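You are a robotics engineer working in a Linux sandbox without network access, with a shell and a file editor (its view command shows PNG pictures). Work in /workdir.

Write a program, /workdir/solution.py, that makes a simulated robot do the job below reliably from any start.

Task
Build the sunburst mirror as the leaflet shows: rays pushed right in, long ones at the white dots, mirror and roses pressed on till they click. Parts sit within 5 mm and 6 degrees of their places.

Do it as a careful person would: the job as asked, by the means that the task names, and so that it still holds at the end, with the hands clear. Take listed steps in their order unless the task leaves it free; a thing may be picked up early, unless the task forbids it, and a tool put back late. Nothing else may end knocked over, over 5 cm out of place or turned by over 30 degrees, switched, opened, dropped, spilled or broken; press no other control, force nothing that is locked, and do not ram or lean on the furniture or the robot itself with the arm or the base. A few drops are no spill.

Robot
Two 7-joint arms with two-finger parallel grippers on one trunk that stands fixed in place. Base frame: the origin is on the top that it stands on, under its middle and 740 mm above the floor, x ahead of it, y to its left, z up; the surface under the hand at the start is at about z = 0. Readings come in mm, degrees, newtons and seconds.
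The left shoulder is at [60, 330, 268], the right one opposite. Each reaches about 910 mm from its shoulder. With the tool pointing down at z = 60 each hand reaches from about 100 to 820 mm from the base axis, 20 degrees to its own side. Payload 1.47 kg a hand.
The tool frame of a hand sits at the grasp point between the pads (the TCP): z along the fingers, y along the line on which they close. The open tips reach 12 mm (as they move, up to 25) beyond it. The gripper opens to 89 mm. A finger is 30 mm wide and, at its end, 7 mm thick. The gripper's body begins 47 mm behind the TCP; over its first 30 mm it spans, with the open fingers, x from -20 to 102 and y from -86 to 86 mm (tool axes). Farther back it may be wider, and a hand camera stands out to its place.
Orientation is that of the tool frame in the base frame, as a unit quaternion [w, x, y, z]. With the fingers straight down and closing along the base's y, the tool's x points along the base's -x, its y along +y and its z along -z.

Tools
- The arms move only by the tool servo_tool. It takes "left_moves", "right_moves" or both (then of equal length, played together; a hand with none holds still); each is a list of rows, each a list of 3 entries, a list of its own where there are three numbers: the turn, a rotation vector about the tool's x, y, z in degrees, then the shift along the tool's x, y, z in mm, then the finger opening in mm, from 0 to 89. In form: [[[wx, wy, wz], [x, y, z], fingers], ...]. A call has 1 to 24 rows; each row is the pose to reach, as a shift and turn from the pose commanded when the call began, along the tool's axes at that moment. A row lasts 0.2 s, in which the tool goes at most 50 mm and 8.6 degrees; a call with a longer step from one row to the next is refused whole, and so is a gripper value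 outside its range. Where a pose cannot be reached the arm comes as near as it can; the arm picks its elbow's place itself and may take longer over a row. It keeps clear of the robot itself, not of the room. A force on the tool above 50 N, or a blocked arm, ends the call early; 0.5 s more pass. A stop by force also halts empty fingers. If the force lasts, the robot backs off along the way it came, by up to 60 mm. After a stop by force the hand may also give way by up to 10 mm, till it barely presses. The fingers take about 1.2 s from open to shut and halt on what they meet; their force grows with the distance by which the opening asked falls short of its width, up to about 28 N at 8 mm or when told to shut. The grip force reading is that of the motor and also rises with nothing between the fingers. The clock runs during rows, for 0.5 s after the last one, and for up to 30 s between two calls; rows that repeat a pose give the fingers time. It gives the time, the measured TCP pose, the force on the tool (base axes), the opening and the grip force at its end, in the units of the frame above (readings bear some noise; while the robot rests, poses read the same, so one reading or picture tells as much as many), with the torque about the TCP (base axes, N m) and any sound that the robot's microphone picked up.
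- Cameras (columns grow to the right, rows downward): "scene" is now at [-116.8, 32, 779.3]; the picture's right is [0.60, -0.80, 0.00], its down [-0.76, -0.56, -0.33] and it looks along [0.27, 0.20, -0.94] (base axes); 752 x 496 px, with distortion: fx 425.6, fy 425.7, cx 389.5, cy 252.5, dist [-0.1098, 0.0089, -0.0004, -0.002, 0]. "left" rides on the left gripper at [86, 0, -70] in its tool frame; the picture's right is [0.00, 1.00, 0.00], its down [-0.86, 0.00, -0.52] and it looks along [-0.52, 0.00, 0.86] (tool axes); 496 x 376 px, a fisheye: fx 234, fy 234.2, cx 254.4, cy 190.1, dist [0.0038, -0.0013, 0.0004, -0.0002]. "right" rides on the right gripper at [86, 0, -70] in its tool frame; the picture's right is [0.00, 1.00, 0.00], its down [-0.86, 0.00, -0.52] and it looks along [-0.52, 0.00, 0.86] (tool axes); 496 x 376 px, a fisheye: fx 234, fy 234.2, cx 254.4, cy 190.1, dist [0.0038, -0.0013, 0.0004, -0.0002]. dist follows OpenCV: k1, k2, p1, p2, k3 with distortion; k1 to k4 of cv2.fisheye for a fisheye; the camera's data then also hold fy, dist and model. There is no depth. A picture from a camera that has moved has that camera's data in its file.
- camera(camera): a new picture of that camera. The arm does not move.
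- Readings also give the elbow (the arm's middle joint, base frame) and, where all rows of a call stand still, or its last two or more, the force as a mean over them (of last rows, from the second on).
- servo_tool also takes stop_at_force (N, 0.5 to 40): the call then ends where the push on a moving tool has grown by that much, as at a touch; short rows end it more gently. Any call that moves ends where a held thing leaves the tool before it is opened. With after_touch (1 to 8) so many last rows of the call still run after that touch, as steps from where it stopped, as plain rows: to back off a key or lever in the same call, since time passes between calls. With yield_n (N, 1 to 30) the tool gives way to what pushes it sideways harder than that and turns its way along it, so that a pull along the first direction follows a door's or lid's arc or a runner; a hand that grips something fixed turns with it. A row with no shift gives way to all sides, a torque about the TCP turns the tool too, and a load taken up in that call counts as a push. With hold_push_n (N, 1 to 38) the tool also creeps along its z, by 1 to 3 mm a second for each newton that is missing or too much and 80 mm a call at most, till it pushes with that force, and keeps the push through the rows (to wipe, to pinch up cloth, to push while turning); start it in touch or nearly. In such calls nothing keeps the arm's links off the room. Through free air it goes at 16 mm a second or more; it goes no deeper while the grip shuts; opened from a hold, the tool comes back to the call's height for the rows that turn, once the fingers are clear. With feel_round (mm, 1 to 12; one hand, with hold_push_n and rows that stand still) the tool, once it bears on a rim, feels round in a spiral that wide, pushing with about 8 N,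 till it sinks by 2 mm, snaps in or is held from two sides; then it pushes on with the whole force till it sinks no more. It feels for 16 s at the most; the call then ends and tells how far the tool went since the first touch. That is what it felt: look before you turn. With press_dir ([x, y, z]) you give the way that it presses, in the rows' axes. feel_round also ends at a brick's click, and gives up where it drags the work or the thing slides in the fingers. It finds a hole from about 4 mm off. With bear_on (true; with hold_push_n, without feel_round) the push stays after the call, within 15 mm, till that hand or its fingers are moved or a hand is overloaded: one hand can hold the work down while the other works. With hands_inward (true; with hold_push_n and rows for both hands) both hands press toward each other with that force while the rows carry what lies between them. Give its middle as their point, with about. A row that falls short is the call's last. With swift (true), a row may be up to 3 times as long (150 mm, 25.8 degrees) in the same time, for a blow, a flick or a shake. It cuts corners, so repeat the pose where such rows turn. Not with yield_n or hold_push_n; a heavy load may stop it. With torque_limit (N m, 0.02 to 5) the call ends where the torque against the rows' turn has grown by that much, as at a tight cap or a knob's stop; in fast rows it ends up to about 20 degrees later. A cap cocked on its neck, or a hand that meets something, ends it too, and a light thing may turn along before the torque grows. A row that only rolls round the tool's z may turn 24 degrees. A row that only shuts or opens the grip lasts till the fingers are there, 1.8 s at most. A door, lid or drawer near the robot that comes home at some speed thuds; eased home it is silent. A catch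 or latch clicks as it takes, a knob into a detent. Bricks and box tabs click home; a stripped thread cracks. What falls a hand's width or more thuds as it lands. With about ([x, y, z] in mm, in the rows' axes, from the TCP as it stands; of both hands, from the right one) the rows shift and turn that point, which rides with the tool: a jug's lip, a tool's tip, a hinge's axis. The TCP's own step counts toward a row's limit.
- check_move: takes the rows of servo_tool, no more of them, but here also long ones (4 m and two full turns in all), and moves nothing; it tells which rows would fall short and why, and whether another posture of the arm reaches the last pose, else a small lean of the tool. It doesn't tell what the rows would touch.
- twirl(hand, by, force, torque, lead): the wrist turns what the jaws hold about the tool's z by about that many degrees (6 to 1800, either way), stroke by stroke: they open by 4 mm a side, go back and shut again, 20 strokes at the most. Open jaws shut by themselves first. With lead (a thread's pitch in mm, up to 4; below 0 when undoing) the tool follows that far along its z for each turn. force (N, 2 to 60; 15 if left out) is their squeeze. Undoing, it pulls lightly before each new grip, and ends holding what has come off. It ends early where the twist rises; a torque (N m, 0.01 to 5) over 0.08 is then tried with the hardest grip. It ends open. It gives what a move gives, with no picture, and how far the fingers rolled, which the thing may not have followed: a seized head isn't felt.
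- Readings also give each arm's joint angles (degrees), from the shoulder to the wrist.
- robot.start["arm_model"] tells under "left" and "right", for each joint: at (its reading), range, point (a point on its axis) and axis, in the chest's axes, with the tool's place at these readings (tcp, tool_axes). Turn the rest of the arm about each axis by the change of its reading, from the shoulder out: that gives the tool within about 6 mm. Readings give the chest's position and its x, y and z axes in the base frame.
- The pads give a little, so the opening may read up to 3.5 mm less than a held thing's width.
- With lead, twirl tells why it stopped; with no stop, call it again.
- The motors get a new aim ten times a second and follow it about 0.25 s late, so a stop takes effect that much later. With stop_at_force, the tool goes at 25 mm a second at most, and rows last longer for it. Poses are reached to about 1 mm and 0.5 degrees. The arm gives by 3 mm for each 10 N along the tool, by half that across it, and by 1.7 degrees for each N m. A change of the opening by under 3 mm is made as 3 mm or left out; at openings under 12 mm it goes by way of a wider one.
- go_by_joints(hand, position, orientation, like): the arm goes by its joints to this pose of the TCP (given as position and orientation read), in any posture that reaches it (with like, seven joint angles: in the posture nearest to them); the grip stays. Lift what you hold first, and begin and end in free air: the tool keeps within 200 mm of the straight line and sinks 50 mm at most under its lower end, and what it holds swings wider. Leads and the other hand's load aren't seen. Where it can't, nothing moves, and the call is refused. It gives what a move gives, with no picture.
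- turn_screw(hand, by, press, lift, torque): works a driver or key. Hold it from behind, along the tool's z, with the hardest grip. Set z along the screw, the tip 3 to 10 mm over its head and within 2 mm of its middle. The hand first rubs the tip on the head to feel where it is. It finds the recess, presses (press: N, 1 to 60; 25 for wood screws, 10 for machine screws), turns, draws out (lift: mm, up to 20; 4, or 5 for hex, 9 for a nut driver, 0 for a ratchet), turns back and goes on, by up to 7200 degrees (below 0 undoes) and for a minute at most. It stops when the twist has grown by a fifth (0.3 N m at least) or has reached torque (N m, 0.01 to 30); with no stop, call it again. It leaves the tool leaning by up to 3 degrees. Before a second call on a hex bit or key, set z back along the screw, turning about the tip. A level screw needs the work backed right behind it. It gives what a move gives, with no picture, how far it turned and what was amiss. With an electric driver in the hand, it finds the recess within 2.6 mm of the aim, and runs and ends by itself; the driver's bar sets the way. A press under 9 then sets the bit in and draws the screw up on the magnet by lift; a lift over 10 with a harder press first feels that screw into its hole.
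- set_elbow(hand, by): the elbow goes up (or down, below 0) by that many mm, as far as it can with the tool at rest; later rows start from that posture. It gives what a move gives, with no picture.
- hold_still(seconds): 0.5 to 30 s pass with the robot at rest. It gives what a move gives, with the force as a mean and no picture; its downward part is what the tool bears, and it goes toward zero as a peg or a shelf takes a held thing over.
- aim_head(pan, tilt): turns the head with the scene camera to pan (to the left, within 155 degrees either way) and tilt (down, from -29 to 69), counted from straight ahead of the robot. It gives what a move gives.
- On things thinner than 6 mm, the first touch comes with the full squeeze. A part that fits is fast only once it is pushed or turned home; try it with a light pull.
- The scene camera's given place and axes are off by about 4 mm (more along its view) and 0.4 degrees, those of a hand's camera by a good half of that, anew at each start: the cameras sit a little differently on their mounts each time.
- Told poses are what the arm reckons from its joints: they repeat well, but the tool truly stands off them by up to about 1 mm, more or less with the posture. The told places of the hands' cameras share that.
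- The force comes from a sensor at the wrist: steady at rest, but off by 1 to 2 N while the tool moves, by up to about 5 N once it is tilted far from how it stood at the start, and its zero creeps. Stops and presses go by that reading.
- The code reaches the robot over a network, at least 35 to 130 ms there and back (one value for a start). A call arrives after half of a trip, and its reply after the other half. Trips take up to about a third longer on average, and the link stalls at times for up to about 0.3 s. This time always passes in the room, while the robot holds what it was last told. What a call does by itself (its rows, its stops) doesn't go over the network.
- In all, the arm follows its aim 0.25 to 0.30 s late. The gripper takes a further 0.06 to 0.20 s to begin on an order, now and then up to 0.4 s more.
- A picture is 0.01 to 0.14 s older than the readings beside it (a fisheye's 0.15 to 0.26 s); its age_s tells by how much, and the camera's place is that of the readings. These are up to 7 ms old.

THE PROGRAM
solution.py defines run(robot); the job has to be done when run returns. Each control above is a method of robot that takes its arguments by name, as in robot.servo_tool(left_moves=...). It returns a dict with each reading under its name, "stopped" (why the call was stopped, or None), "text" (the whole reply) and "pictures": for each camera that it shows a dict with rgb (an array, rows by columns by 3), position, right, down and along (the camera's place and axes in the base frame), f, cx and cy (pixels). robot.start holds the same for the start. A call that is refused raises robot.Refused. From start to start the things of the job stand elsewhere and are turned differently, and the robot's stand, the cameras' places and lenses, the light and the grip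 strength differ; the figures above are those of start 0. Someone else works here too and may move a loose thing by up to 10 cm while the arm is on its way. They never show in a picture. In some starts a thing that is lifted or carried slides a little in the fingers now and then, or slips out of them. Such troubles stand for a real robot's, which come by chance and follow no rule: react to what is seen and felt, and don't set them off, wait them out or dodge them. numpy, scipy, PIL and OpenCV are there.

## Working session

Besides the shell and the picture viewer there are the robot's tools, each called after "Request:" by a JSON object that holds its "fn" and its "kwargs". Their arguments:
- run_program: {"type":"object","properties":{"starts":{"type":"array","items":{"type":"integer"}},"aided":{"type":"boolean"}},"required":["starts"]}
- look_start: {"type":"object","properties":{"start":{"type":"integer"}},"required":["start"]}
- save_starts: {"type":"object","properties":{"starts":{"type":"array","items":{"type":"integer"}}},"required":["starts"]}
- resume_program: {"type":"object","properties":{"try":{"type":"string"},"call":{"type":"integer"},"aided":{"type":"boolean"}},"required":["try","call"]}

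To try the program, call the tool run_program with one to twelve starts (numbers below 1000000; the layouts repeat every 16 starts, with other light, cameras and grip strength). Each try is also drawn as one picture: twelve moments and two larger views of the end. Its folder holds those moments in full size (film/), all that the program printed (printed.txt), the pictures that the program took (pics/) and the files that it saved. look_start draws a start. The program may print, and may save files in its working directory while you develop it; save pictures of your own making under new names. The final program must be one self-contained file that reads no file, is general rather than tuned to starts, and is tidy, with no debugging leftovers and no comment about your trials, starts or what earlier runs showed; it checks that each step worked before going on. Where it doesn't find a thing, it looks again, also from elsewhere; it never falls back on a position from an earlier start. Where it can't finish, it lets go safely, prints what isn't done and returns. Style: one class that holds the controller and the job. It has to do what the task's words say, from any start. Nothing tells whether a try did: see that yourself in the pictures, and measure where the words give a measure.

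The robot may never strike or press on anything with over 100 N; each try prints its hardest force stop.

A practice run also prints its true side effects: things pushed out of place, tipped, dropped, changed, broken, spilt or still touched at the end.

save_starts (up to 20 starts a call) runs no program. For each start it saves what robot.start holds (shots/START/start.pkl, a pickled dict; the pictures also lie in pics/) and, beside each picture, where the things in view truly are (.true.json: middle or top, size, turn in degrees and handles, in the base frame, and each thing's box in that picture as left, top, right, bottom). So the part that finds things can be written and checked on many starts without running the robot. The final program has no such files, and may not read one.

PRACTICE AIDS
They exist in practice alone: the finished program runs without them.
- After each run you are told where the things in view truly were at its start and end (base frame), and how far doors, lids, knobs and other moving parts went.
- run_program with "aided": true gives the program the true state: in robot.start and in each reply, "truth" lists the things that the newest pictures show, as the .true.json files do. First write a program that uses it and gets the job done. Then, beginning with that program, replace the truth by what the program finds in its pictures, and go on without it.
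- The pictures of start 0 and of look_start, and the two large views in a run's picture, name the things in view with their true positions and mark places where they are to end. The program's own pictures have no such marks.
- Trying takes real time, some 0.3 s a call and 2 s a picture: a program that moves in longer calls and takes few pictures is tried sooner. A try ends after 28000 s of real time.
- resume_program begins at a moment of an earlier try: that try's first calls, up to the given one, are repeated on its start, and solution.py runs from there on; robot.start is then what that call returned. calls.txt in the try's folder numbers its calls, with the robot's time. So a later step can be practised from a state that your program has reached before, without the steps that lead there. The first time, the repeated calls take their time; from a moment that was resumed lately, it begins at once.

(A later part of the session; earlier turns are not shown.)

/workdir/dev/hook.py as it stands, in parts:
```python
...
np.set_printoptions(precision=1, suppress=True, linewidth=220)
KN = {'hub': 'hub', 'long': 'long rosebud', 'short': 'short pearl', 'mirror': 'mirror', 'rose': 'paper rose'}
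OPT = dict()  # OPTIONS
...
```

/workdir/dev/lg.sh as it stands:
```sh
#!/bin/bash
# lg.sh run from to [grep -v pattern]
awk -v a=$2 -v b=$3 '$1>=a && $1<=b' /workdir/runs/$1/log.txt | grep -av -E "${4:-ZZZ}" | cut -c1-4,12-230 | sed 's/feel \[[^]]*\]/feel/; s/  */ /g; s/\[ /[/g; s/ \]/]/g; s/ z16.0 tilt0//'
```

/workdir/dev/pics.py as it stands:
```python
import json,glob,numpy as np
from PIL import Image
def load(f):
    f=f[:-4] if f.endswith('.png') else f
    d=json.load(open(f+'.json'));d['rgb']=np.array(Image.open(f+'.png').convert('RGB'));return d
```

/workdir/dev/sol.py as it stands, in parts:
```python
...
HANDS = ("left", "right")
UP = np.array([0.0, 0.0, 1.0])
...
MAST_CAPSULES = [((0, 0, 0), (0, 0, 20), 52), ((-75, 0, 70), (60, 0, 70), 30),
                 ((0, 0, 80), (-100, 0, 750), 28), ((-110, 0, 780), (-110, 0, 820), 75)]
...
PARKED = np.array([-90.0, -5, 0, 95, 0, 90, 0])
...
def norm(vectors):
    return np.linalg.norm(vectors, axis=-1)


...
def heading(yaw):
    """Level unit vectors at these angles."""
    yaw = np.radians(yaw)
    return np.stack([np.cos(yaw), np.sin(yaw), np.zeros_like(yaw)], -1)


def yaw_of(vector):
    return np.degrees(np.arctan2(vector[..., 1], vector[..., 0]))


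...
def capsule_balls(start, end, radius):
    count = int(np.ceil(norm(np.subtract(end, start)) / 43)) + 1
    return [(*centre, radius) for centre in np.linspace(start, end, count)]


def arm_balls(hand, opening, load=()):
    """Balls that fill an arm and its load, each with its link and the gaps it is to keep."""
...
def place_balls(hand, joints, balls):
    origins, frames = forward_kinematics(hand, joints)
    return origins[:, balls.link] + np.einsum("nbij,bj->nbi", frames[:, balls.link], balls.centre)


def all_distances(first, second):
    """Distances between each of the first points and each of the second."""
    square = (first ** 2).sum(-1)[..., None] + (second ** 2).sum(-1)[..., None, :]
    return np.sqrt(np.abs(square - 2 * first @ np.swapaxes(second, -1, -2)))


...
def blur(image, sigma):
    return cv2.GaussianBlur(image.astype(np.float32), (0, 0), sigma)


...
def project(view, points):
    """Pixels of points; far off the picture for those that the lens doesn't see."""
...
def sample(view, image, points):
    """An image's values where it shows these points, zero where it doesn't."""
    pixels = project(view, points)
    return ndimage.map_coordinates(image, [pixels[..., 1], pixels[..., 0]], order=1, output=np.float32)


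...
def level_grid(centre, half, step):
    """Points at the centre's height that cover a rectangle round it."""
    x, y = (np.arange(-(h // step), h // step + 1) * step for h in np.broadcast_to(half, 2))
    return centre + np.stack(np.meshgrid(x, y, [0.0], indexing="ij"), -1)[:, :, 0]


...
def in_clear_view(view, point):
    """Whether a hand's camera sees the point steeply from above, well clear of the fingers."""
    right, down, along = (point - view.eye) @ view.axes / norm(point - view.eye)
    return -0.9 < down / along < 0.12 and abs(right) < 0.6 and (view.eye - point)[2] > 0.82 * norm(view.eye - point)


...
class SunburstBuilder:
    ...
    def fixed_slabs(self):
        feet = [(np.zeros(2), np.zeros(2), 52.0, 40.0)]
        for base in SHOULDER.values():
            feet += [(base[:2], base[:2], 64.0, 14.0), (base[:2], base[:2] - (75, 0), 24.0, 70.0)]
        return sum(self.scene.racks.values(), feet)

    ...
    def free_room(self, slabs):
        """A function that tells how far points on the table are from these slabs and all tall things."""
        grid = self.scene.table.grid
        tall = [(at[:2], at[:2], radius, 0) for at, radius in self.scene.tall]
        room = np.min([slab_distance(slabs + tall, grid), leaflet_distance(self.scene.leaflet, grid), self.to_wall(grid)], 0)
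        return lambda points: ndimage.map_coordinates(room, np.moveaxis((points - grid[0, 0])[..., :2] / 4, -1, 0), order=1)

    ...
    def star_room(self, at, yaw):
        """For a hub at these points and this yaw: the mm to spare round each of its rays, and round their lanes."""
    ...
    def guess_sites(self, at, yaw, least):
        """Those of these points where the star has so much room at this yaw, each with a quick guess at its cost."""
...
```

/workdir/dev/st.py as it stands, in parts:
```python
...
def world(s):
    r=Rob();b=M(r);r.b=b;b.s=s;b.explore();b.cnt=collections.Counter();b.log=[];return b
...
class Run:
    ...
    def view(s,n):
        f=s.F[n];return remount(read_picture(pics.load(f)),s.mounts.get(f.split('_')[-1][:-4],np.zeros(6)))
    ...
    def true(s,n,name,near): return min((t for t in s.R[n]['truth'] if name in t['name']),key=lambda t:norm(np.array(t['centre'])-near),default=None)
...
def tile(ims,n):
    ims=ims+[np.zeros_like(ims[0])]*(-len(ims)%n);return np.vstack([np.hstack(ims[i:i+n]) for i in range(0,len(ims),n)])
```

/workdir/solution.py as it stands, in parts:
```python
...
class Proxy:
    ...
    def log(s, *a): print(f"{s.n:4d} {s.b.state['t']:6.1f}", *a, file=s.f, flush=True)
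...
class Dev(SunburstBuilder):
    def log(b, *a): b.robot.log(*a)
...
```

```bash
cd /workdir; cat > /tmp/v3.py <<'E'
from st import *
np.set_printoptions(precision=0,suppress=True,linewidth=200)
def detail(hand,q,qo):
    other=HANDS[hand=='left'];B=arm_balls(hand,48);O=arm_balls(other,89)
    c=place_balls(hand,q,B)[0];o=place_balls(other,qo,O)[0]
    d=all_distances(c,o)-B.radius[:,None]-O.radius;d[B.link<1]=999;i,j=np.unravel_index(d.argmin(),d.shape)
    M=np.array([b for cap in MAST_CAPSULES for b in capsule_balls(*cap)]);m=all_distances(c,M[:,:3])-B.radius[:,None]-M[:,3];m[B.link<1]=999;k,l=np.unravel_index(m.argmin(),m.shape)
    s=all_distances(c,c)-B.radius[:,None]-B.radius;ap=B.link[None]-B.link[:,None];s[(ap<3)|((ap==3))|(B.link[None]<4)]=999;a,e=np.unravel_index(s.argmin(),s.shape)
    return (d.min(),m.min(),s.min()),f"other {d.min():.0f} L{B.link[i]}{B.centre[i]}-L{O.link[j]}{O.centre[j]} | mast {m.min():.0f} L{B.link[k]} z{M[l,2]:.0f} | own {s.min():.0f} L{B.link[a]}{B.centre[a]}-L{B.link[e]}{B.centre[e]}"
ok=[]
for d in sorted(glob.glob('/workdir/runs/02[12]*')):
    R=Run(d.split('/')[-1]);seen=[]
    for n,l in R.L:
        if l.startswith('REFUSED'):
            g,q=map(vec,re.findall(r'\[[^\]]*\]',l)[:2]);o=R.R[max(k for k in R.R if k<n and 'left_position' in R.R[k])]
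            h=min(HANDS,key=lambda h:norm(o[h+'_joint angles']-q))
            if abs(g-q).max()<22 and not any(norm(g-x)<12 for x in seen):
                seen.append(g);print(d[-7:],n,h,g,detail(h,g,np.array(o[HANDS[h=='left']+'_joint angles']))[1])
    for n,o in R.R.items():
        if 'left_position' in o:
            for h in HANDS:
                q=np.array(o[h+'_joint angles'])
                if norm(q-PARKED)>10: ok.append((*detail(h,q,np.array(o[HANDS[h=='left']+'_joint angles'])),d[-7:],n))
for k in range(3):
    print('accepted',k);seen=[]
    for x in sorted(ok,key=lambda x:x[0][k]):
        if not any(x[2]==y[2] and abs(x[3]-y[3])<60 for y in seen): seen.append(x);print('  ',x[2],x[3],x[1].split('|')[k])
        if len(seen)>7: break
E
dev/py /tmp/v3.py
```

```text
start16 819 left [44 -33 -21 168 164 -44 -22] other 462 L4[0 60 0]-L1[0 85 110] | mast 203 L1 z248 | own 17 L0[0 -0 -83]-L6[88 0 -76]
start16 822 left [49 -29 -27 165 160 -48 -36] other 465 L4[0 60 0]-L1[0 85 110] | mast 208 L1 z248 | own 15 L0[0 -0 -125]-L6[0 -50 -54]
start16 915 left [44 -33 -21 168 164 -44 158] other 462 L4[0 60 0]-L1[0 55 115] | mast 203 L1 z248 | own 18 L0[0 -0 -83]-L6[0 28 -72]
start18 793 left [86 24 -6 112 -5 31 24] other 27 L6[0 50 -54]-L0[0 0 -125] | mast 90 L3 z457 | own 308 L0[0 -0 0]-L4[0 5 -135]
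start18 839 left [50 27 32 111 -33 36 -137] other 28 L6[0 -50 -54]-L0[0 0 -125] | mast 135 L6 z70 | own 293 L1[0 -85 110]-L5[0 -20 0]
accepted 0
 start19 60 other 22 L6[-42 0 -92]-L0[0 -30 0] 
 start18 750 other 31 L5[-76 -0 70]-L1[0 85 0] 
 start18 889 other 31 L6[0 50 -54]-L0[0 0 -125] 
 start25 58 other 37 L6[0 50 -54]-L0[0 -0 -42] 
 start31 44 other 37 L6[-42 0 -92]-L1[0 85 37] 
 start18 114 other 37 L6[88 0 -76]-L0[0 0 -42] 
 _start3 85 other 39 L6[88 0 -76]-L1[0 -85 0] 
 start18 38 other 42 L6[88 0 -76]-L0[0 0 -83] 
accepted 1
 start10 59 mast -1 L5 z415 
 _start1 497 mast 3 L6 z70 
 start18 321 mast 13 L6 z820 
 start16 437 mast 15 L6 z70 
 _start0 627 mast 16 L6 z70 
 _start1 693 mast 17 L4 z331 
 start28 43 mast 18 L6 z70 
 _start5 245 mast 23 L6 z122 
accepted 2
 start16 256 own 27 L0[0 -0 -125]-L6[88 0 -76]
 start21 62 own 30 L0[0 0 -42]-L6[88 0 -76]
 _start7 783 own 33 L0[0 0 -42]-L6[0 -50 -54]
 _start9 270 own 33 L0[0 -0 0]-L6[-42 0 -92]
 start16 965 own 35 L0[0 -0 -125]-L6[0 50 -54]
 start18 636 own 36 L0[0 0 -125]-L6[88 0 -76]
 start16 165 own 37 L0[0 -0 -83]-L6[88 0 -76]
 _start1 824 own 37 L0[0 0 -250]-L6[0 20 7]
```

```bash
cd /workdir; sed -i "s/def detail(hand,q,qo):/def detail(hand,q,qo,w):/; s/B=arm_balls(hand,48)/B=arm_balls(hand,w)/; s/_joint angles'\]))\[1\])/_joint angles']),o[h+'_grip_width'])[1])/; s/_joint angles'\])),d\[-7:\]/_joint angles']),o[h+'_grip_width']),d[-7:]/; s/runs\/02\[12\]/runs\/0[12][12678]/" /tmp/v3.py; sed -i "s/    R=Run(d.split('\/')\[-1\]);seen=\[\]/    if d.split('\/')[-1]<'016' or not glob.glob(d+'\/replies.pkl'): continue\n    R=Run(d.split('\/')[-1]);seen=[]/" /tmp/v3.py; dev/py /tmp/v3.py; cat /tmp/w1.py
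```

```text
start16 819 left [44 -33 -21 168 164 -44 -22] other 462 L4[0 60 0]-L1[0 85 110] | mast 203 L1 z248 | own 17 L0[0 -0 -83]-L6[88 0 -76]
start16 822 left [49 -29 -27 165 160 -48 -36] other 465 L4[0 60 0]-L1[0 85 110] | mast 208 L1 z248 | own 15 L0[0 -0 -125]-L6[0 -50 -54]
start16 915 left [44 -33 -21 168 164 -44 158] other 462 L4[0 60 0]-L1[0 55 115] | mast 203 L1 z248 | own 18 L0[0 -0 -83]-L6[0 28 -72]
start18 793 left [86 24 -6 112 -5 31 24] other 16 L6[0 62 -54]-L0[0 0 -125] | mast 90 L3 z457 | own 308 L0[0 -0 0]-L4[0 5 -135]
start18 839 left [50 27 32 111 -33 36 -137] other 17 L6[0 -62 -54]-L0[0 0 -125] | mast 135 L6 z70 | own 293 L1[0 -85 110]-L5[0 -20 0]
accepted 0
 start18 889 other 20 L6[0 62 -54]-L0[0 0 -125] 
 start18 750 other 21 L6[0 62 -54]-L0[0 0 -125] 
 start19 60 other 22 L6[-42 0 -92]-L0[0 -30 0] 
 start25 58 other 23 L6[0 70 -54]-L0[0 -0 -42] 
 start31 44 other 37 L6[-42 0 -92]-L1[0 85 37] 
 start18 114 other 37 L6[88 0 -76]-L0[0 0 -42] 
 _start3 85 other 39 L6[88 0 -76]-L1[0 -85 0] 
 start18 44 other 40 L6[0 -70 -54]-L0[0 0 -83] 
accepted 1
 start10 59 mast -1 L5 z415 
 _start1 498 mast 11 L6 z70 
 start16 437 mast 15 L6 z70 
 start18 321 mast 15 L6 z820 
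 _start0 627 mast 16 L6 z70 
 _start1 693 mast 17 L4 z331 
 start10 364 mast 19 L6 z70 
 start28 43 mast 22 L6 z70 
accepted 2
 start16 256 own 27 L0[0 -0 -125]-L6[88 0 -76]
 _start7 783 own 29 L0[0 0 -42]-L6[0 -55 -54]
 start21 62 own 30 L0[0 0 -42]-L6[88 0 -76]
 _start9 270 own 33 L0[0 -0 0]-L6[-42 0 -92]
 start16 965 own 35 L0[0 -0 -125]-L6[0 50 -54]
 start18 636 own 36 L0[0 0 -125]-L6[88 0 -76]
 start16 165 own 37 L0[0 -0 -83]-L6[88 0 -76]
 _start2 53 own 38 L0[0 0 0]-L4[0 -60 -40]
from st import *
b=load('021_start0',682);p=[p for p in b.loose if p.kind=='short'][0];print(middle_of(p),b.scene.leaflet);why(b,p,['right'],4)
for s in range(16):
    b=world(s);bad=[]
    for p in list(b.loose):
        sl=b.fixed_slabs()+[x for q in b.loose if q.kind!=p.kind and STAGES.index(q.kind)>STAGES.index(p.kind) for x in outline(q)]
        pl=b.plan_grasps(p,sl,plain=False);c=min([x.cost for x in pl.values()],default=999)
        if c>75: bad.append(f'{p.kind}{middle_of(p)[:2]}{c:.0f}')
        if c==999: print(s,p.kind,middle_of(p));why(b,p,top=3)
    print(s,*bad)
```

```bash
cd /workdir; cat > /tmp/v1.py <<'E'
from st import *
ims=[]
for s in (28,31,19,21,22):
    R=Run(f'022_start{s}');seen=set()
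    for i,(n,l) in enumerate(R.L):
        if 'TROUBLE the hub' in l:
            print(s,n,l,'|',[x[:260] for _,x in R.L[:i] if not x.startswith(('feel','inhand','hub'))][-2:])
            v=R.view(n)
            im=np.ascontiguousarray(v.rgb[...,::-1])
            cv2.putText(im,f'{s}:{n}',(5,20),0,0.7,(0,255,255),2);ims.append(im)
cv2.imwrite('/tmp/a.png',tile(ims,4))
E
dev/py /tmp/v1.py
```

```text
28 229 TROUBLE the hub is not where it was | ['take long right [130.2 170.9 18 ] [0, -15, 0, 0] 48', 'part long [128.8 171.6 18 ] moved 1.6 mf2.6 err [-1.2 0.6] -0.5 z18.0 tilt0']
28 289 TROUBLE the hub is not where it was | ['take long right [211.2 -98.5 7.1] [0, -15, 0, 0] 41', 'part long [211.4 -98.6 7.1] moved 0.4 mf4.3 err [-0.6 -1.6] -0.1 z7.0 tilt2']
28 347 TROUBLE the hub is not where it was | ['take long right [195.8 -100.5 7 ] [0, -15, 0, 0] 46', 'part long [195.4 -100.4 7 ] moved 0.4 mf4.9 err [-1.6 -0.4] -0.0 z7.0 tilt2']
28 517 TROUBLE the hub doesn't hold what it should | ['take hub left [380.9 296.1 0 ] [210, 0, 0, 0] 7', 'inspect l0:-0.5/-2(0.2,11) l60:-0.1/3(-0.0,11) l120:11.3/7(13.5,11) l180:EMPTY l240:3.9/-3(4.8,11) l300:0.9/-2(0.8,11) m0:EMPTY']
31 762 TROUBLE the hub is not where it was | ["!! servo_tool None ['heard: snap']", 'inspect l0:2.6(1.9,11) l60:1.3(1.1,11) l120:2.3(1.3,11) l180:1.8/-2(1.8,11) l240:2.4(0.8,11) l300:2.4/-2(1.4,11) s30:2.1(2.3,10) s90:0.9(0.9,10) s150:1.2(1.1,11) s210:0.5(0.3,10) s270:1.8(0.9,11) s330:-0.3(0.5,10) m0:0.0(0.0,28) r60:0.0 r180:0.0(1.7,37) r300:0']
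31 800 TROUBLE the hub is not where it was | ['PUSH long 300 2.9', 'inspect l0:2.0(1.9,11) l60:1.5(1.1,11) l120:0.4(1.3,11) l180:1.5(1.8,11) l240:1.1(0.8,11) l300:1.4(1.4,11) s30:1.9(2.3,10) s90:1.2/-2(0.9,10) s150:1.5(1.1,11) s210:-0.2(0.3,10) s270:1.5(0.9,11) s330:1.1(0.5,10) m0:0.0(0.0,28) r60:0.0 r180:0.0(1.7,37) r300:0.0(']
19 887 TROUBLE the hub doesn't hold what it should | ['inspect l0:2.6/2(3.4,11) l60:1.3(1.8,11) l120:1.1/-2(1.2,11) l180:-0.8/-2(-0.2,11) l240:1.2(-0.2,11) l300:1.7/3(0.3,11) s30:3.1(3.2,10) s90:2.2(3.4,10) s150:1.7(0.2,11) s210:0.9(-0.4,10) s270:1.2(-0.5,11) s330:1.1(1.3,10) m0:0.0(0.0,28) r60:0.0 r180:0.0(1.1,37', 'inspect l0:-1.6/4(0.9,11) l60:-4.8/9(1.8,11) l120:1.0/-2(1.2,11) l180:0.2(-0.2,11) l240:-0.8(-0.2,11) l300:5.8/7(0.3,11) s30:-1.4/4(3.2,10) s150:1.6(0.2,11) s210:0.5(-0.4,10) s270:-0.1(-0.5,11) s330:2.4/2(1.3,10) m0:0.0(0.0,28) r60:0.0 r180:0.0(1.1,37) r300:0.']
19 942 TROUBLE the hub doesn't hold what it should | ['inspect l0:0.9/2(0.9,11) l60:1.2(1.8,11) l120:1.1/-2(1.2,11) l180:-0.8(0.6,11) l240:1.0/2(0.8,11) l300:-0.1(0.7,11) s30:2.3(3.2,10) s90:2.1(3.4,10) s150:1.6(1.1,11) s210:0.4(0.9,10) s270:0.8(-0.2,11) s330:0.7(0.2,10) m0:0.0(0.0,28) r60:0.0 r180:0.0(1.1,37) r30', 'inspect l0:-1.6/5(0.9,11) l60:-4.8/9(1.8,11) l120:1.2(1.2,11) l180:0.1(0.6,11) l240:-0.2/2(0.8,11) l300:4.9/5(0.7,11) s30:-1.2/4(3.2,10) s90:EMPTY(3.4,10) s150:1.8(1.1,11) s210:0.7(0.9,10) s270:0.3(-0.2,11) s330:2.0(0.2,10) m0:0.0(0.0,28) r60:0.0 r180:0.0(1.1,']
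21 921 TROUBLE the hub doesn't hold what it should | ["!! servo_tool None ['heard: snap']", 'inspect l0:-0.1(0.7,11) l60:4.0(1.9,11) l120:-0.3(1.2,11) l240:1.6/-2(1.1,11) l300:1.3(0.4,11) s30:1.2(1.5,10) s90:1.8(1.4,10) s150:1.5(1.4,10) s210:1.4(0.7,11) s270:-0.2(1.0,10) s330:0.3(0.3,10) m0:0.0(0.0,28) r0:0.0(1.2,37) r120:0.0(0.8,37)']
21 982 TROUBLE the hub is not where it was | ['sits rose 240 True [-0.1 0 26.7] [0.6 0 0 ]', "!! servo_tool None ['heard: snap']"]
22 330 TROUBLE the hub doesn't hold what it should | ['take hub left [-91.5 689 0 ] [0, 0, 0, 0] 6', 'inspect l0:3.3/-3(3.8,11) l60:0.1/-2(-0.3,11) l120:-0.7/3(0.8,11) l180:0.2/3(0.1,11) l240:7.3(7.9,11) l300:EMPTY m0:EMPTY']
22 461 TROUBLE the hub doesn't hold what it should | ['!! posture [-120.4 0.9 6.5 135.1 -0.1 44 -97.5] [-106.2, 0.9, -7.8, 135.2, 0.3, 44.0, -97.7]', 'inspect l0:-0.4/2(0.4,11) l60:EMPTY l120:EMPTY l180:3.6/-3(3.4,11) l240:-0.5/-3(0.2,11) m0:EMPTY']
```

View /tmp/a.png

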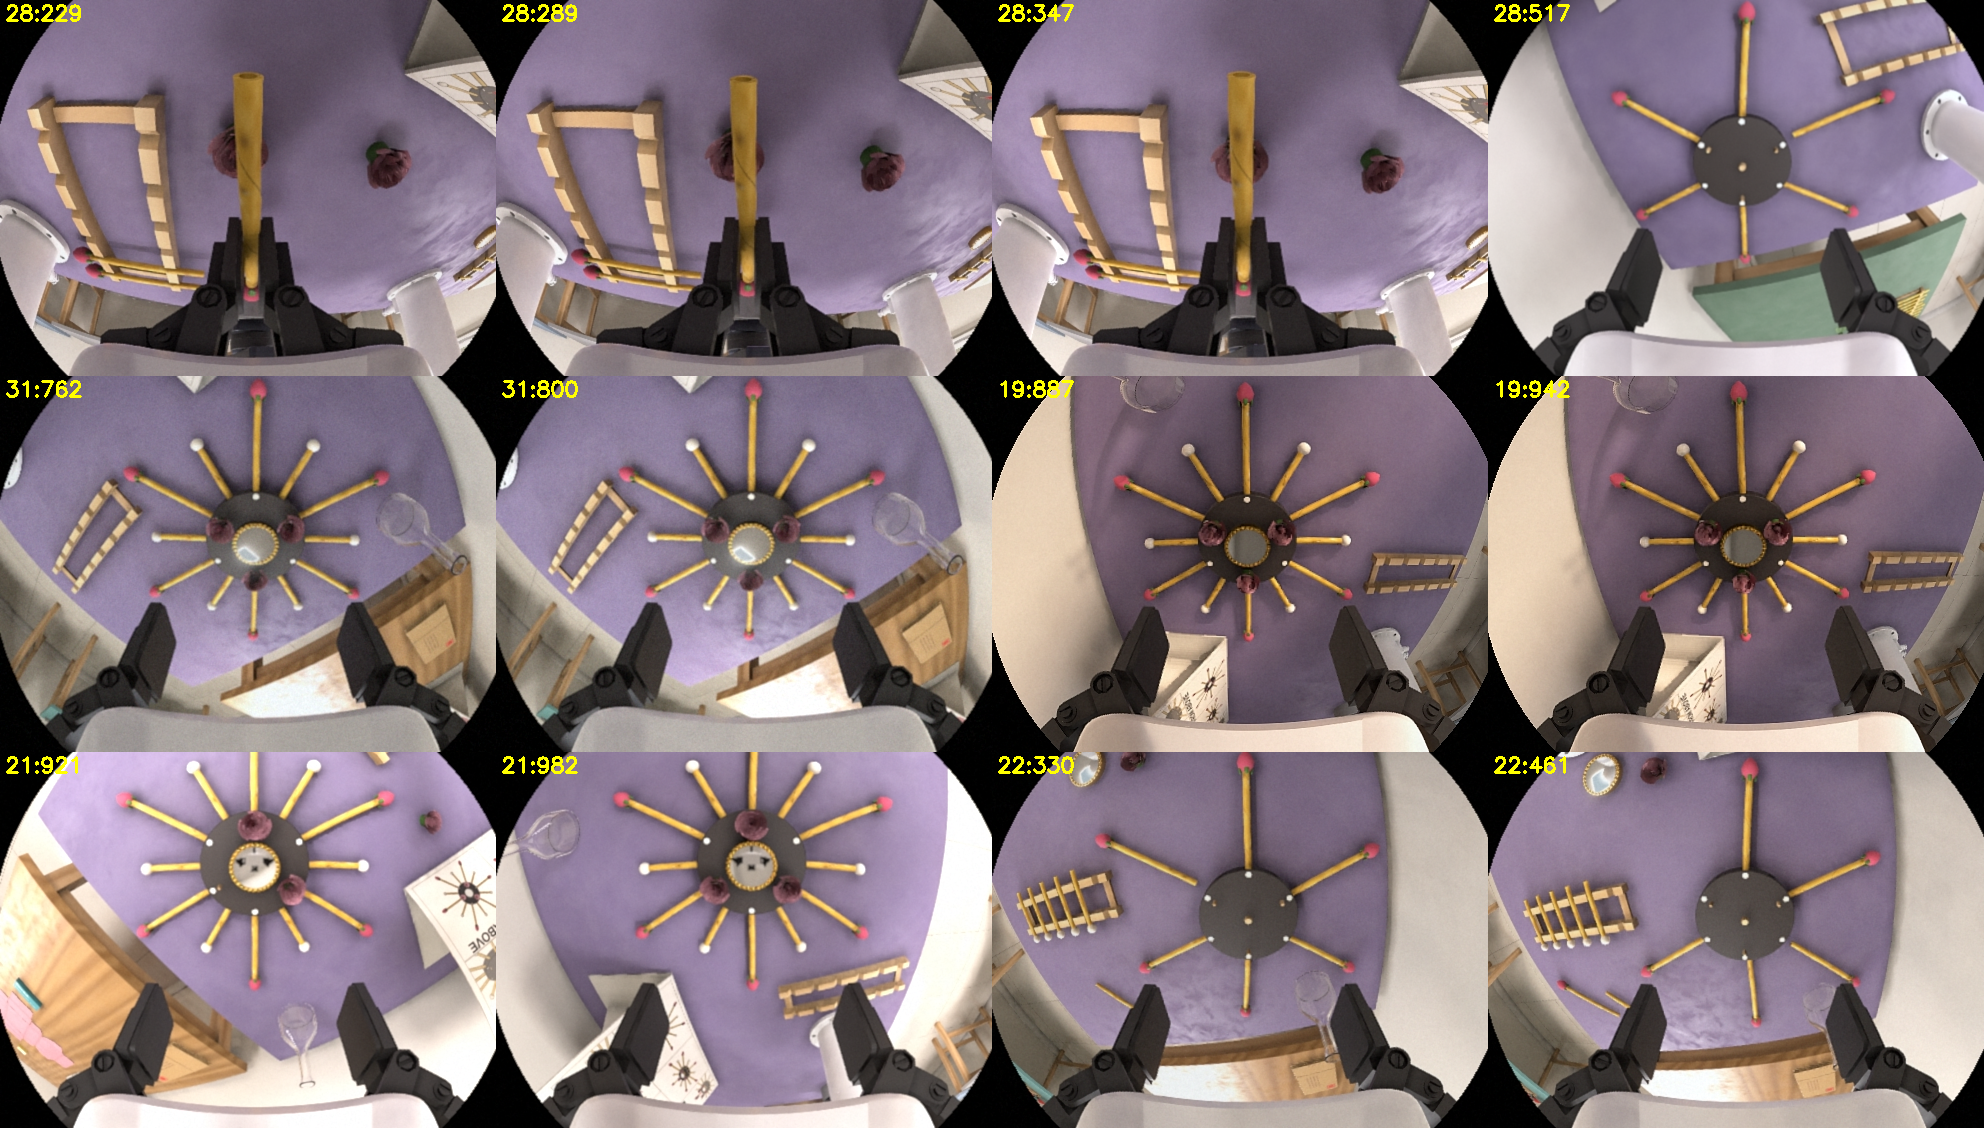

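```bash
cd /workdir; for r in runs/01[2-9]* runs/02*; do [ -f $r/log.txt ] || continue; python3 - $r <<'E'
import sys,re
L=[l.rstrip() for l in open(sys.argv[1]+'/log.txt',errors='ignore')]
k=0;out=[];last=None;sl=[]
for i,l in enumerate(L):
    if 'inhand' in l:
        if last!='in': k+=1;first=l;cnt=0
        else:
            cnt+=1
            if cnt==1: sl.append(f"{k}{l.split()[3][0]}")
        last='in'
    elif ' take ' in l: last='take'
    if 'slipped' in l: out.append(f"#{k} t{l.split()[1]} "+re.findall(r'\((\w+)\)',l)[0] if '(' in l else l)
print(sys.argv[1][5:],'lifts',k,'slips',out,'slides',len(sl),' '.join(sl[:8]))
E
done; dev/lg.sh 022_start18 107 116; dev/lg.sh 022_start20 60 100 "feel" | grep -a -B6 "slipped"; dev/lg.sh 022_start21 50 180 "feel" | grep -a -B5 "TROUBLE";  dev/lg.sh 022_start30 50 100 "feel" | grep -a -B7 "TROUBLE"
```

```text
013_start11 lifts 4 slips [] slides 0 
014_start11 lifts 1 slips [] slides 1 1l
015_start11 lifts 4 slips [] slides 0 
016_start0 lifts 10 slips [] slides 0 
016_start11 lifts 12 slips [] slides 7 3l 4l 5l 9s 10s 11s 12s
016_start13 lifts 10 slips [] slides 2 2l 3l
016_start3 lifts 7 slips [] slides 5 2l 3l 4l 6l 7l
017_start11 lifts 5 slips ['#2 t109.1 hub'] slides 0 
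017_start2 lifts 5 slips [] slides 1 4l
018_start10 lifts 13 slips [] slides 4 3l 6l 9l 12l
018_start11 lifts 20 slips ['#14 t622.8 hub'] slides 8 5l 6h 7l 8l 9l 10l 11l 19l
018_start13 lifts 20 slips [] slides 5 2l 4l 6l 8l 14l
018_start2 lifts 3 slips [] slides 1 1h
019_start11 lifts 0 slips [] slides 0 
020_start11 lifts 0 slips [] slides 0 
021_start0 lifts 16 slips [] slides 4 2l 10l 12s 16s
021_start1 lifts 23 slips [] slides 6 2l 3l 4l 5l 6l 14s
021_start10 lifts 34 slips [] slides 3 3l 7l 10l
021_start11 lifts 16 slips [] slides 8 1r 3l 9l 10l 13l 14l 15l 16l
021_start3 lifts 19 slips [] slides 8 2l 6l 7l 8h 10s 12s 17s 19m
021_start5 lifts 21 slips [] slides 5 2l 4l 8l 16s 21s
021_start7 lifts 22 slips ['#16 t1000.7 hub'] slides 7 7l 10s 11s 13s 14s 15s 18s
021_start9 lifts 18 slips [] slides 1 6l
022_start16 lifts 16 slips [] slides 3 6l 11s 13s
022_start18 lifts 19 slips ['#2 t223.4 hub'] slides 7 1l 2h 6l 7l 10s 16s 17s
022_start19 lifts 17 slips [] slides 4 5l 6l 9s 16r
022_start20 lifts 5 slips ['#2 t199.9 hub'] slides 1 2h
022_start21 lifts 20 slips ['#1 t201.8 hub'] slides 10 3l 5l 8l 10s 11s 12s 16s 17m
022_start22 lifts 13 slips ['#13 t936.4 long'] slides 7 3l 5l 6l 7l 8l 9l 13l
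022_start25 lifts 4 slips [] slides 1 1s
022_start26 lifts 13 slips [] slides 2 1l 5l
022_start28 lifts 24 slips [] slides 3 5l 6l 11l
022_start29 lifts 4 slips [] slides 0 
022_start30 lifts 3 slips ['#3 t160.6 rose'] slides 0 
022_start31 lifts 21 slips [] slides 9 1s 4l 5l 6l 7l 8l 10l 15s
 107 hub [4.8 -155.6] 25.16 moved 0.6 n6 sc0.997 mf0.31 err [-1.2 -0.6] 0.2
 112 inhand hub [-1.2 0.3 -0.] tilt 0 w 10.0 27.8
 112 lay hub left [360. 324. 0.] 14
 116 !! go_by_joints stopped (left hand): the held thing left the tool; the commanded pose is now the measured one []
 116 inhand hub [-3. -0.1 77.7] tilt 0 w 0.0 21.3
 116 TROUBLE a part (hub) slipped out of the fingers
 116 explore
 57 calib right [0.81, -0.9, 2.93, -0.16, -0.08, 0.17]
 63 site [214. -674. 0.] 22.0 168 31 []
 63 SETHUB [214. -674.] 22.0
 63 take hub right [230.3 -131.3 0.] [150, 0, 0, 0] 25
 67 hub [230.7 -130.9] 38.74 moved 0.8 n6 sc1.004 mf0.13 err [1.7 1.1] -0.3
 71 TROUBLE the fingers missed a part (hub)
--
 102 SETHUB [214. -674.] 22.0
 102 take hub right [180. -124. 0.] [60, 0, 0, 0] 37
 106 hub [177.9 -127.3] 36.84 moved 4.9 n6 sc1.000 mf0.18 err [1.9 0.7] -0.2
 111 !! servo_tool stopped in row 4 (right hand): the held thing left the tool; the commanded pose is now the measured one []
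 111 inhand hub [-0.9 -0.2 51.2] tilt 0 w 0.0 22.6
 111 TROUBLE a part (hub) slipped out of the fingers
 75 take rose left [10. 604. 0.] [300, 0, 0, 0] 17
 78 part rose [12.7 602. 0.] moved 3.3 mf0.0 err [-1.3 0.] 11.0 z15.0 tilt0
 82 grip 28 31.7 10.7
 83 inhand rose [0.4 0.5 -0.1] tilt 0 w 31.7 10.9
 83 lay rose left [356. 396. 0.] 13
 84 !! go_by_joints stopped (left hand): the held thing left the tool; the commanded pose is now the measured one []
 84 !! posture [52.4 -48.1 -67.4 156. -51.9 60.2 89.5] [-22.2, -44.9, -60.5, 160.4, -47.2, 56.8, -72.5]
 84 TROUBLE a part (rose) slipped out of the fingers
```

```bash
cd /workdir; cat > /tmp/v4.py <<'E'
from st import *
def show(run,a,e):
    R=Run(run);print(run)
    for n in range(a,e):
        T=R.R.get(n,{}).get('truth') or [];H=[t for t in T if 'hub' in t['name']]
        if not H or 'left_position' not in R.R[n]: continue
        H=H[0];c=np.array(H['centre']);o=[]
        for t in T:
            if t['name'].endswith('ray'):
                d=np.array(t['centre'])-c;g=norm(d[:2])-(124.5 if 'long' in t['name'] else 97)
                if g<35: o.append((round(yaw_of(d)),f"{t['name'][0]}{yaw_of(d):.0f}:{g:.0f}/{d[2]+4.2:.0f}"))
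        print(n,c,H['yaw'],H['tilt'],*[x[1] for x in sorted(o)])
if __name__=='__main__':
  for run in ('018_start11','019_start11','020_start11','021_start3','021_start7','021_start1','022_start22','022_start28','022_start31'):
    try: R=Run(run)
    except Exception as e: print(run,e);continue
    ns=[n for n,l in R.L if l.startswith('inhand hub') and n>150]
    if ns: show(run,ns[0]-1,ns[0]+6)
E
dev/py /tmp/v4.py; grep -n -A22 "def slide_hub\|def turn_hub\|def shift_hub" src_021/30_class.py | head -n 50
```

```text
018_start11 [Errno 2] No such file or directory: '/workdir/runs/018_start11/replies.pkl'
019_start11 max() iterable argument is empty
020_start11 max() iterable argument is empty
021_start3
224 [349 -566 16] 90.0 0 l-90:2/-1 l-30:1/-1
225 [348 -566 90] 90.0 0 l-90:5/-10 l-30:3/-3
226 [366 -577 93] 90.0 0 l-90:5/-11 l-30:3/-4
227 [366 -577 46] 90.0 0 l-90:5/-10 l-30:3/-3
228 [366 -577 19] 90.0 0 l-90:4/-3 l-30:3/-3
229 [366 -577 16] 90.0 0 l-90:4/-1 l-30:3/-1
230 [366 -578 16] 90.0 0 l-90:3/-1 l-30:2/-1
021_start7
558 [-22 -740 16] 66.0 0 l-174:0/-1 l-114:-0/-1 s-83:-0/0 l-55:-0/-1 s-23:2/-2 l6:1/-1 s36:2/-2 l66:1/-1 s96:2/-2 l126:1/-1 s157:3/-2
559 [-22 -739 16] 66.0 0 l-174:1/-1 l-114:1/-1 s-84:1/-1 l-55:1/-1 s-23:1/-2 l6:1/-1 s36:1/-2 l66:0/-1 s96:1/-2 l126:0/-1 s157:3/-2
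560 [-22 -739 16] 66.0 0 l-174:1/-1 l-114:1/-1 s-84:1/-1 l-55:1/-1 s-23:1/-2 l6:1/-1 s36:1/-2 l66:0/-1 s96:1/-2 l126:0/-1 s157:3/-2
561 [-22 -739 16] 66.0 0 l-174:1/-1 l-114:1/-1 s-84:1/-1 l-55:1/-1 s-23:1/-2 l6:1/-1 s36:1/-2 l66:0/-1 s96:1/-2 l126:0/-1 s157:3/-2
563 [-22 -739 16] 66.0 0 l-174:1/-1 l-114:1/-1 s-84:1/-1 l-55:1/-1 s-23:1/-2 l6:1/-1 s36:1/-2 l66:0/-1 s96:1/-2 l126:0/-1 s157:3/-2
021_start1
388 [-75 -793 16] -54.0 0 l-175:-0/-1 l-113:-0/-1 l-53:1/-1 s-23:2/-2 l7:6/-1 s36:0/-1 l66:5/-1 s95:0/-2 l125:1/-1
389 [-75 -792 91] -54.0 0 l-175:1/-3 l-114:2/-9 l-54:2/-2 s-24:2/-5 l7:6/-10 s36:0/-2 l65:2/-2 s96:1/-5 l125:2/-9
390 [-69 -787 93] -54.0 0 l-174:1/-3 l-113:3/-9 l-53:3/-2 s-23:2/-5 l7:6/-10 s36:-0/-1 l66:3/-2 s96:1/-5 l125:2/-9
391 [-69 -787 47] -54.0 0 l-174:1/-3 l-113:3/-9 l-53:1/-2 s-23:2/-5 l7:6/-10 s36:-0/-2 l66:3/-3 s96:1/-5 l125:2/-9
392 [-69 -787 19] -54.0 0 l-174:1/-3 l-113:1/-3 l-53:2/-2 s-23:1/-4 l7:5/-3 s37:0/-2 l66:3/-3 s97:-0/-4 l125:2/-3
393 [-69 -787 17] -53.0 0 l-174:1/-1 l-113:1/-2 l-53:2/-1 s-23:1/-3 l8:5/-1 s37:0/-1 l66:3/-1 s96:1/-3 l126:1/-2
394 [-69 -787 16] -53.0 0 l-174:1/-1 l-113:1/-1 l-53:2/-1 s-23:1/-2 l8:5/-1 s37:0/-1 l66:3/-1 s96:1/-2 l126:1/-1
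022_start22
318 [-92 690 16] 77.0 0 l-163:1/-1 l-104:0/-1 l-43:1/-1 l17:1/-1 l77:1/-1 l136:-0/-1
319 [-91 689 16] 77.0 0 l-163:1/-1 l-104:0/-1 l-42:0/-1 l17:-0/-1 l77:2/-1 l137:2/-1
320 [-114 721 16] 76.0 0 l-163:0/0 l-103:9/-1 l15:4/-1 l75:-0/0 l137:1/-1
321 [-114 721 16] 76.0 0 l-163:0/-1 l-103:8/-1 l15:4/-1 l75:-0/-1 l137:1/-1
322 [-114 721 16] 76.0 0 l-163:0/-1 l-103:8/-1 l15:4/-1 l75:-0/-1 l137:1/-1
323 [-114 721 16] 76.0 0 l-163:0/-1 l-103:8/-1 l15:4/-1 l75:-0/-1 l137:1/-1
324 [-114 721 16] 76.0 0 l-163:0/-1 l-103:8/-1 l15:4/-1 l75:-0/-1 l137:1/-1
022_start28
505 [382 296 16] -49.0 0 l-169:1/-1 l-108:-0/-1 l-48:0/-1 l12:0/-1 l72:2/-1 l131:2/-1
506 [382 296 16] -49.0 0 l-169:1/-1 l-108:-0/-1 l-48:0/-1 l12:0/-1 l72:2/-1 l131:2/-1
507 [415 306 17] -47.0 0 l-168:35/-6 l-108:5/-2 l-48:0/-2 l12:-1/-2 l75:-0/-1 l137:13/-2
508 [415 306 16] -47.0 0 l-168:35/-5 l-108:5/-1 l-48:1/-1 l12:0/-1 l75:-0/-1 l137:13/-1
509 [415 306 16] -47.0 0 l-168:35/-5 l-108:5/-1 l-48:1/-1 l12:0/-1 l75:-0/-1 l137:13/-1
510 [415 306 16] -47.0 0 l-168:35/-5 l-108:5/-1 l-48:1/-1 l12:0/-1 l75:-0/-1 l137:13/-1
511 [415 306 16] -47.0 0 l-168:35/-5 l-108:5/-1 l-48:1/-1 l12:0/-1 l75:-0/-1 l137:13/-1
```

```bash
cd /workdir; cat > /tmp/d7.py <<'E'
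from st import *
def best(b):
    b.scene.room=b.free_room(b.fixed_slabs())
    grid=b.scene.table.grid[::2,::2]
    S=[s for yaw in range(0,60,4) for s in b.guess_sites(grid,yaw,-4)]
    if not S: return None
    g=min(S,key=lambda s:s.guess)
    f=[site for yaw in g.yaw+np.arange(-2,2.1,1.0) for site in b.guess_sites(level_grid(g.at,6,2.0),yaw,-4)]
    g=min(f,key=lambda s:s.guess)
    rays,lanes=(r[:,0] for r in b.star_room(g.at[None],g.yaw))
    return f"{g.at[:2]}{g.yaw:.0f} g{g.guess:.0f} r{rays.min():.0f} {np.sort(lanes)[:3]}"
for s in map(int,sys.argv[1:]):
    b=world(s);print(s,'as is',best(b));base=dict(b.scene.racks);out=[]
    for k,r in base.items():
        u=(r[0][1]-r[0][0]);a0=yaw_of(u)
        for a in range(0,360,45):
            d=40*heading(a0+a)[:2]
            b.scene.racks={**base,k:[(x+d,y+d,*z) for x,y,*z in r]}
            out.append((best(b),k,a))
    b.scene.racks=base;t0=b.scene.tall
    for a in range(0,360,45):
        b.scene.tall=[(at+40*heading(a),r) for at,r in t0];out.append((best(b),'vase',a))
    out=[o for o in out if o[0]]
    out.sort(key=lambda o:float(o[0].split(' g')[1].split()[0]))
    for o in out[:5]: print('   ',*o)
E
export OMP_NUM_THREADS=1 OPENBLAS_NUM_THREADS=1; time (dev/py /tmp/d7.py 4 6 8 2 > /tmp/o2 &  dev/py /tmp/d7.py 12 13 15 9 > /tmp/o4; wait); cat /tmp/o2 /tmp/o4
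```

```text
4 as is [-68 704]32 g493 r16 [-7 -4 11]
 [-48 702]30 g195 r28 [11 14 15] short 180
 [-52 758]56 g235 r21 [-2 12 12] vase 135
 [-50 702]31 g244 r27 [2 12 12] short 225
 [-8 752]46 g262 r17 [-3 11 12] short 135
 [-38 772]51 g303 r15 [-7 11 12] vase 180
6 as is [-92 690]14 g567 r11 [-13 -13 9]
 [-72 740]48 g189 r21 [0 12 15] vase 135
 [136 810]0 g191 r15 [2 10 15] short 90
 [68 786]26 g213 r13 [-8 12 13] short 135
 [-38 720]52 g235 r19 [-2 11 12] short 180
 [-78 724]53 g276 r18 [-3 10 12] vase 180
8 as is [28 756]52 g1089 r2 [-12 -7 -4]
 [40 736]51 g594 r9 [-6 2 10] short 135
 [-24 714]49 g603 r10 [-12 -10 6] vase 135
 [56 750]55 g668 r3 [-9 1 11] short 180
 [20 748]56 g678 r2 [-11 -5 13] vase 180
 [236 -198]6 g696 r4 [-20 -16 4] long 90
2 as is [342 328]18 g157 r34 [14 24 27]
 [346 300]15 g128 r41 [16 32 37] long 90
 [342 310]15 g129 r43 [20 30 31] long 45
 [356 304]20 g140 r36 [12 30 30] long 0
 [352 320]21 g143 r37 [17 30 36] long 135
 [342 328]18 g157 r34 [14 24 27] short 0
12 as is [406 300]9 g329 r18 [-4 -4 12]
 [388 294]5 g130 r31 [12 12 26] long 0
 [390 288]12 g134 r28 [12 14 25] long 45
 [400 292]20 g227 r18 [8 12 13] long 90
 [388 306]2 g233 r21 [-1 11 15] long 315
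 [406 300]9 g329 r18 [-4 -4 12] short 0
13 as is [226 170]50 g399 r16 [-8 -3 16]
 [52 724]54 g187 r23 [1 13 14] short 135
 [18 742]52 g191 r22 [0 12 15] vase 135
 [42 710]50 g222 r21 [-1 11 12] short 90
 [14 734]55 g227 r20 [-1 13 13] vase 180
 [238 160]37 g280 r16 [7 13 13] long 270
15 as is [300 -778]49 g321 r15 [8 12 13]
 [232 -780]27 g89 r20 [11 16 20] short 90
 [226 -782]34 g100 r18 [12 16 18] short 135
 [306 -786]48 g134 r24 [13 19 23] vase 315
 [274 -782]51 g144 r23 [12 14 16] short 180
 [296 -788]46 g154 r20 [11 16 20] vase 270
9 as is [380 256]42 g88 r41 [23 30 30]
 [196 -692]1 g13 r31 [28 31 32] short 90
 [216 -682]8 g19 r31 [21 30 31] short 135
 [154 -694]0 g24 r31 [18 31 31] short 45
 [368 246]52 g71 r52 [31 32 33] long 45
 [372 256]32 g72 r43 [30 34 44] long 315
real	3m16.314s
user	6m10.435s
sys	0m9.663s
```

```bash
cd /workdir; cat > /tmp/c1.py <<'E'
from st import *
rows=[];crops={}
for d in sorted(glob.glob('/workdir/runs/02[12]*')):
    run=d.split('/')[-1];R=Run(run);k=0
    for n in list(R.F)[:16]+list(R.F)[16::9]:
        v=R.view(n);L=np.log(blur(v.rgb,0.7)+8);light,red,blue=L[...,1],L[...,0]-L[...,1],L[...,2]-L[...,1]
        cloth=(red+blue>0.2)&(np.abs(red-blue)<0.2)&(light>4)
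        if cloth.sum()<2000: continue
        red=red-np.median(red[cloth])+0.14;blue=blue-np.median(blue[cloth])+0.16
        for t in R.R[n]['truth']:
            c=np.array(t['centre'])
            if 'paper rose' in t['name']: kind,p,r='rose',c+7*UP,9
            elif 'long rosebud ray' in t['name'] and 'rack' not in t['name']: kind,p,r='pink',c+70*heading(t['yaw']),3
            elif 'short pearl ray' in t['name'] and 'rack' not in t['name']: kind,p,r='white',c+45*heading(t['yaw']),2
            else: continue
            if not v.fisheye and norm(p-v.eye)>1000 or v.fisheye and (norm(p-v.eye)>600 or not in_clear_view(v,p)): continue
            g=level_grid(p,r,r/2)
            if sample(v,v.lit,g).mean()<0.2: continue
            rows.append((run,n,kind,v.fisheye,norm(p-v.eye),*[np.median(sample(v,im,g)) for im in (red,blue,v.light)],sample(v,getattr(v,kind),g).mean()))
pickle.dump(rows,open('/tmp/col.pkl','wb'))
im=np.full((600,1200,3),255,np.uint8)
for r in rows:
    col={'rose':(120,0,120),'pink':(0,0,255),'white':(0,160,0)}[r[2]]
    cv2.circle(im,(int(100+r[5]*400),int(300-r[6]*600)),1,col,-1);cv2.circle(im,(int(700+r[5]*400),int(200-r[7]*200)),1,col,-1)
for x in np.arange(0,1.3,0.2):
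    for o in (100,700): cv2.line(im,(int(o+x*400),0),(int(o+x*400),600),(200,200,200));cv2.putText(im,f'{x:.1f}',(int(o+x*400),595),0,0.4,0)
for y in np.arange(-0.4,0.5,0.2): cv2.line(im,(0,int(300-y*600)),(600,int(300-y*600)),(200,200,200));cv2.putText(im,f'{y:.1f}',(0,int(300-y*600)),0,0.4,0)
for y in np.arange(-1.5,1,0.5): cv2.line(im,(620,int(200-y*200)),(1200,int(200-y*200)),(200,200,200));cv2.putText(im,f'{y:.1f}',(620,int(200-y*200)),0,0.4,0)
cv2.imwrite('/tmp/a.png',im)
E
time dev/py /tmp/c1.py
```

```text
real	0m21.906s
user	0m19.520s
sys	0m0.999s
```

View /tmp/a.png

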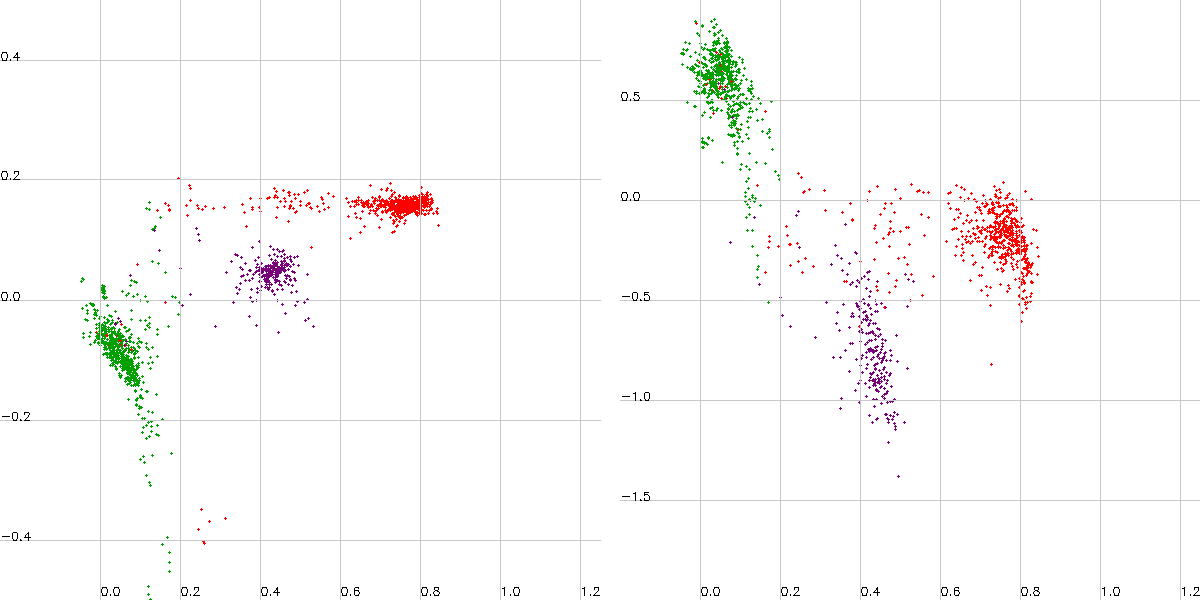

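```bash
cd /workdir; cat > /tmp/c2.py <<'E'
from st import *
R=Run('022_start19');v=R.view(686);print('lit',sample(v,v.lit,level_grid(np.array([282,129,19.]),8,8)))
R=Run('022_start30');ims=[]
for n in range(83,92):
    print(n,[(t['centre'],t['tilt'],t['yaw']) for t in R.R[n].get('truth',[]) if 'paper' in t['name'] and t['centre'][1]>400])
c=np.array([87,638,16.])
print(R.true(114,'paper',c))
for n in R.F:
    if n<85 or n>140: continue
    v=R.view(n);p=project(v,c)
    if 10<p[0]<v.rgb.shape[1]-10 and 10<p[1]<v.rgb.shape[0]-10:
        h=int(45*v.focal[0]/norm(c-v.eye))+2
        cr=cv2.getRectSubPix(np.ascontiguousarray(v.rgb[...,::-1]),(2*h,2*h),tuple(p.astype(float)));cr=cv2.resize(cr,(200,200),interpolation=cv2.INTER_CUBIC);cv2.putText(cr,str(n),(3,15),0,0.5,(0,255,255));ims.append(cr)
cv2.imwrite('/tmp/a.png',tile(ims,6))
v=R.view(114);L=np.log(blur(v.rgb,0.7)+8);light,red,blue=L[...,1],L[...,0]-L[...,1],L[...,2]-L[...,1]
cloth=(red+blue>0.2)&(np.abs(red-blue)<0.2)&(light>4);red=red-np.median(red[cloth])+0.14;blue=blue-np.median(blue[cloth])+0.16
np.set_printoptions(precision=2)
print(red[146:190:3,276],blue[146:190:3,276],v.light[146:190:3,276],sep='\n')
E
dev/py /tmp/c2.py
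```

```text
lit [[1 1 1]
 [1 1 1]
 [1 1 1]]
83 [([13.0, 601.0, 89.0], 0, -132.0)]
84 [([80.0, 637.0, 16.0], 144, 82.0)]
85 [([87.0, 638.0, 16.0], 143, 65.0)]
86 [([87.0, 638.0, 16.0], 143, 65.0)]
87 [([87.0, 638.0, 16.0], 143, 65.0)]
88 []
89 []
90 []
91 []
{'name': 'pink paper rose', 'centre': [87.0, 638.0, 16.0], 'size': [33.0, 33.0, 29.0], 'yaw': 65.0, 'tilt': 143, 'foot_top_z': [-10.0, 41.0]}
[0.24 0.27 0.28 0.3 0.35 0.4 0.46 0.52 0.49 0.03 -0.29 -0.29 -0.27 -0.27 -0.08]
[0.04 0.03 0.04 0.04 0.05 0.05 0.06 0.08 0.01 -0.46 -0.69 -0.69 -0.63 -0.63 -0.2 ]
[0.38 0.44 0.42 0.4 0.35 0.3 0.22 0.11 0.01 -0.15 -0.17 -0.16 0.07 0.11 0.07]
```

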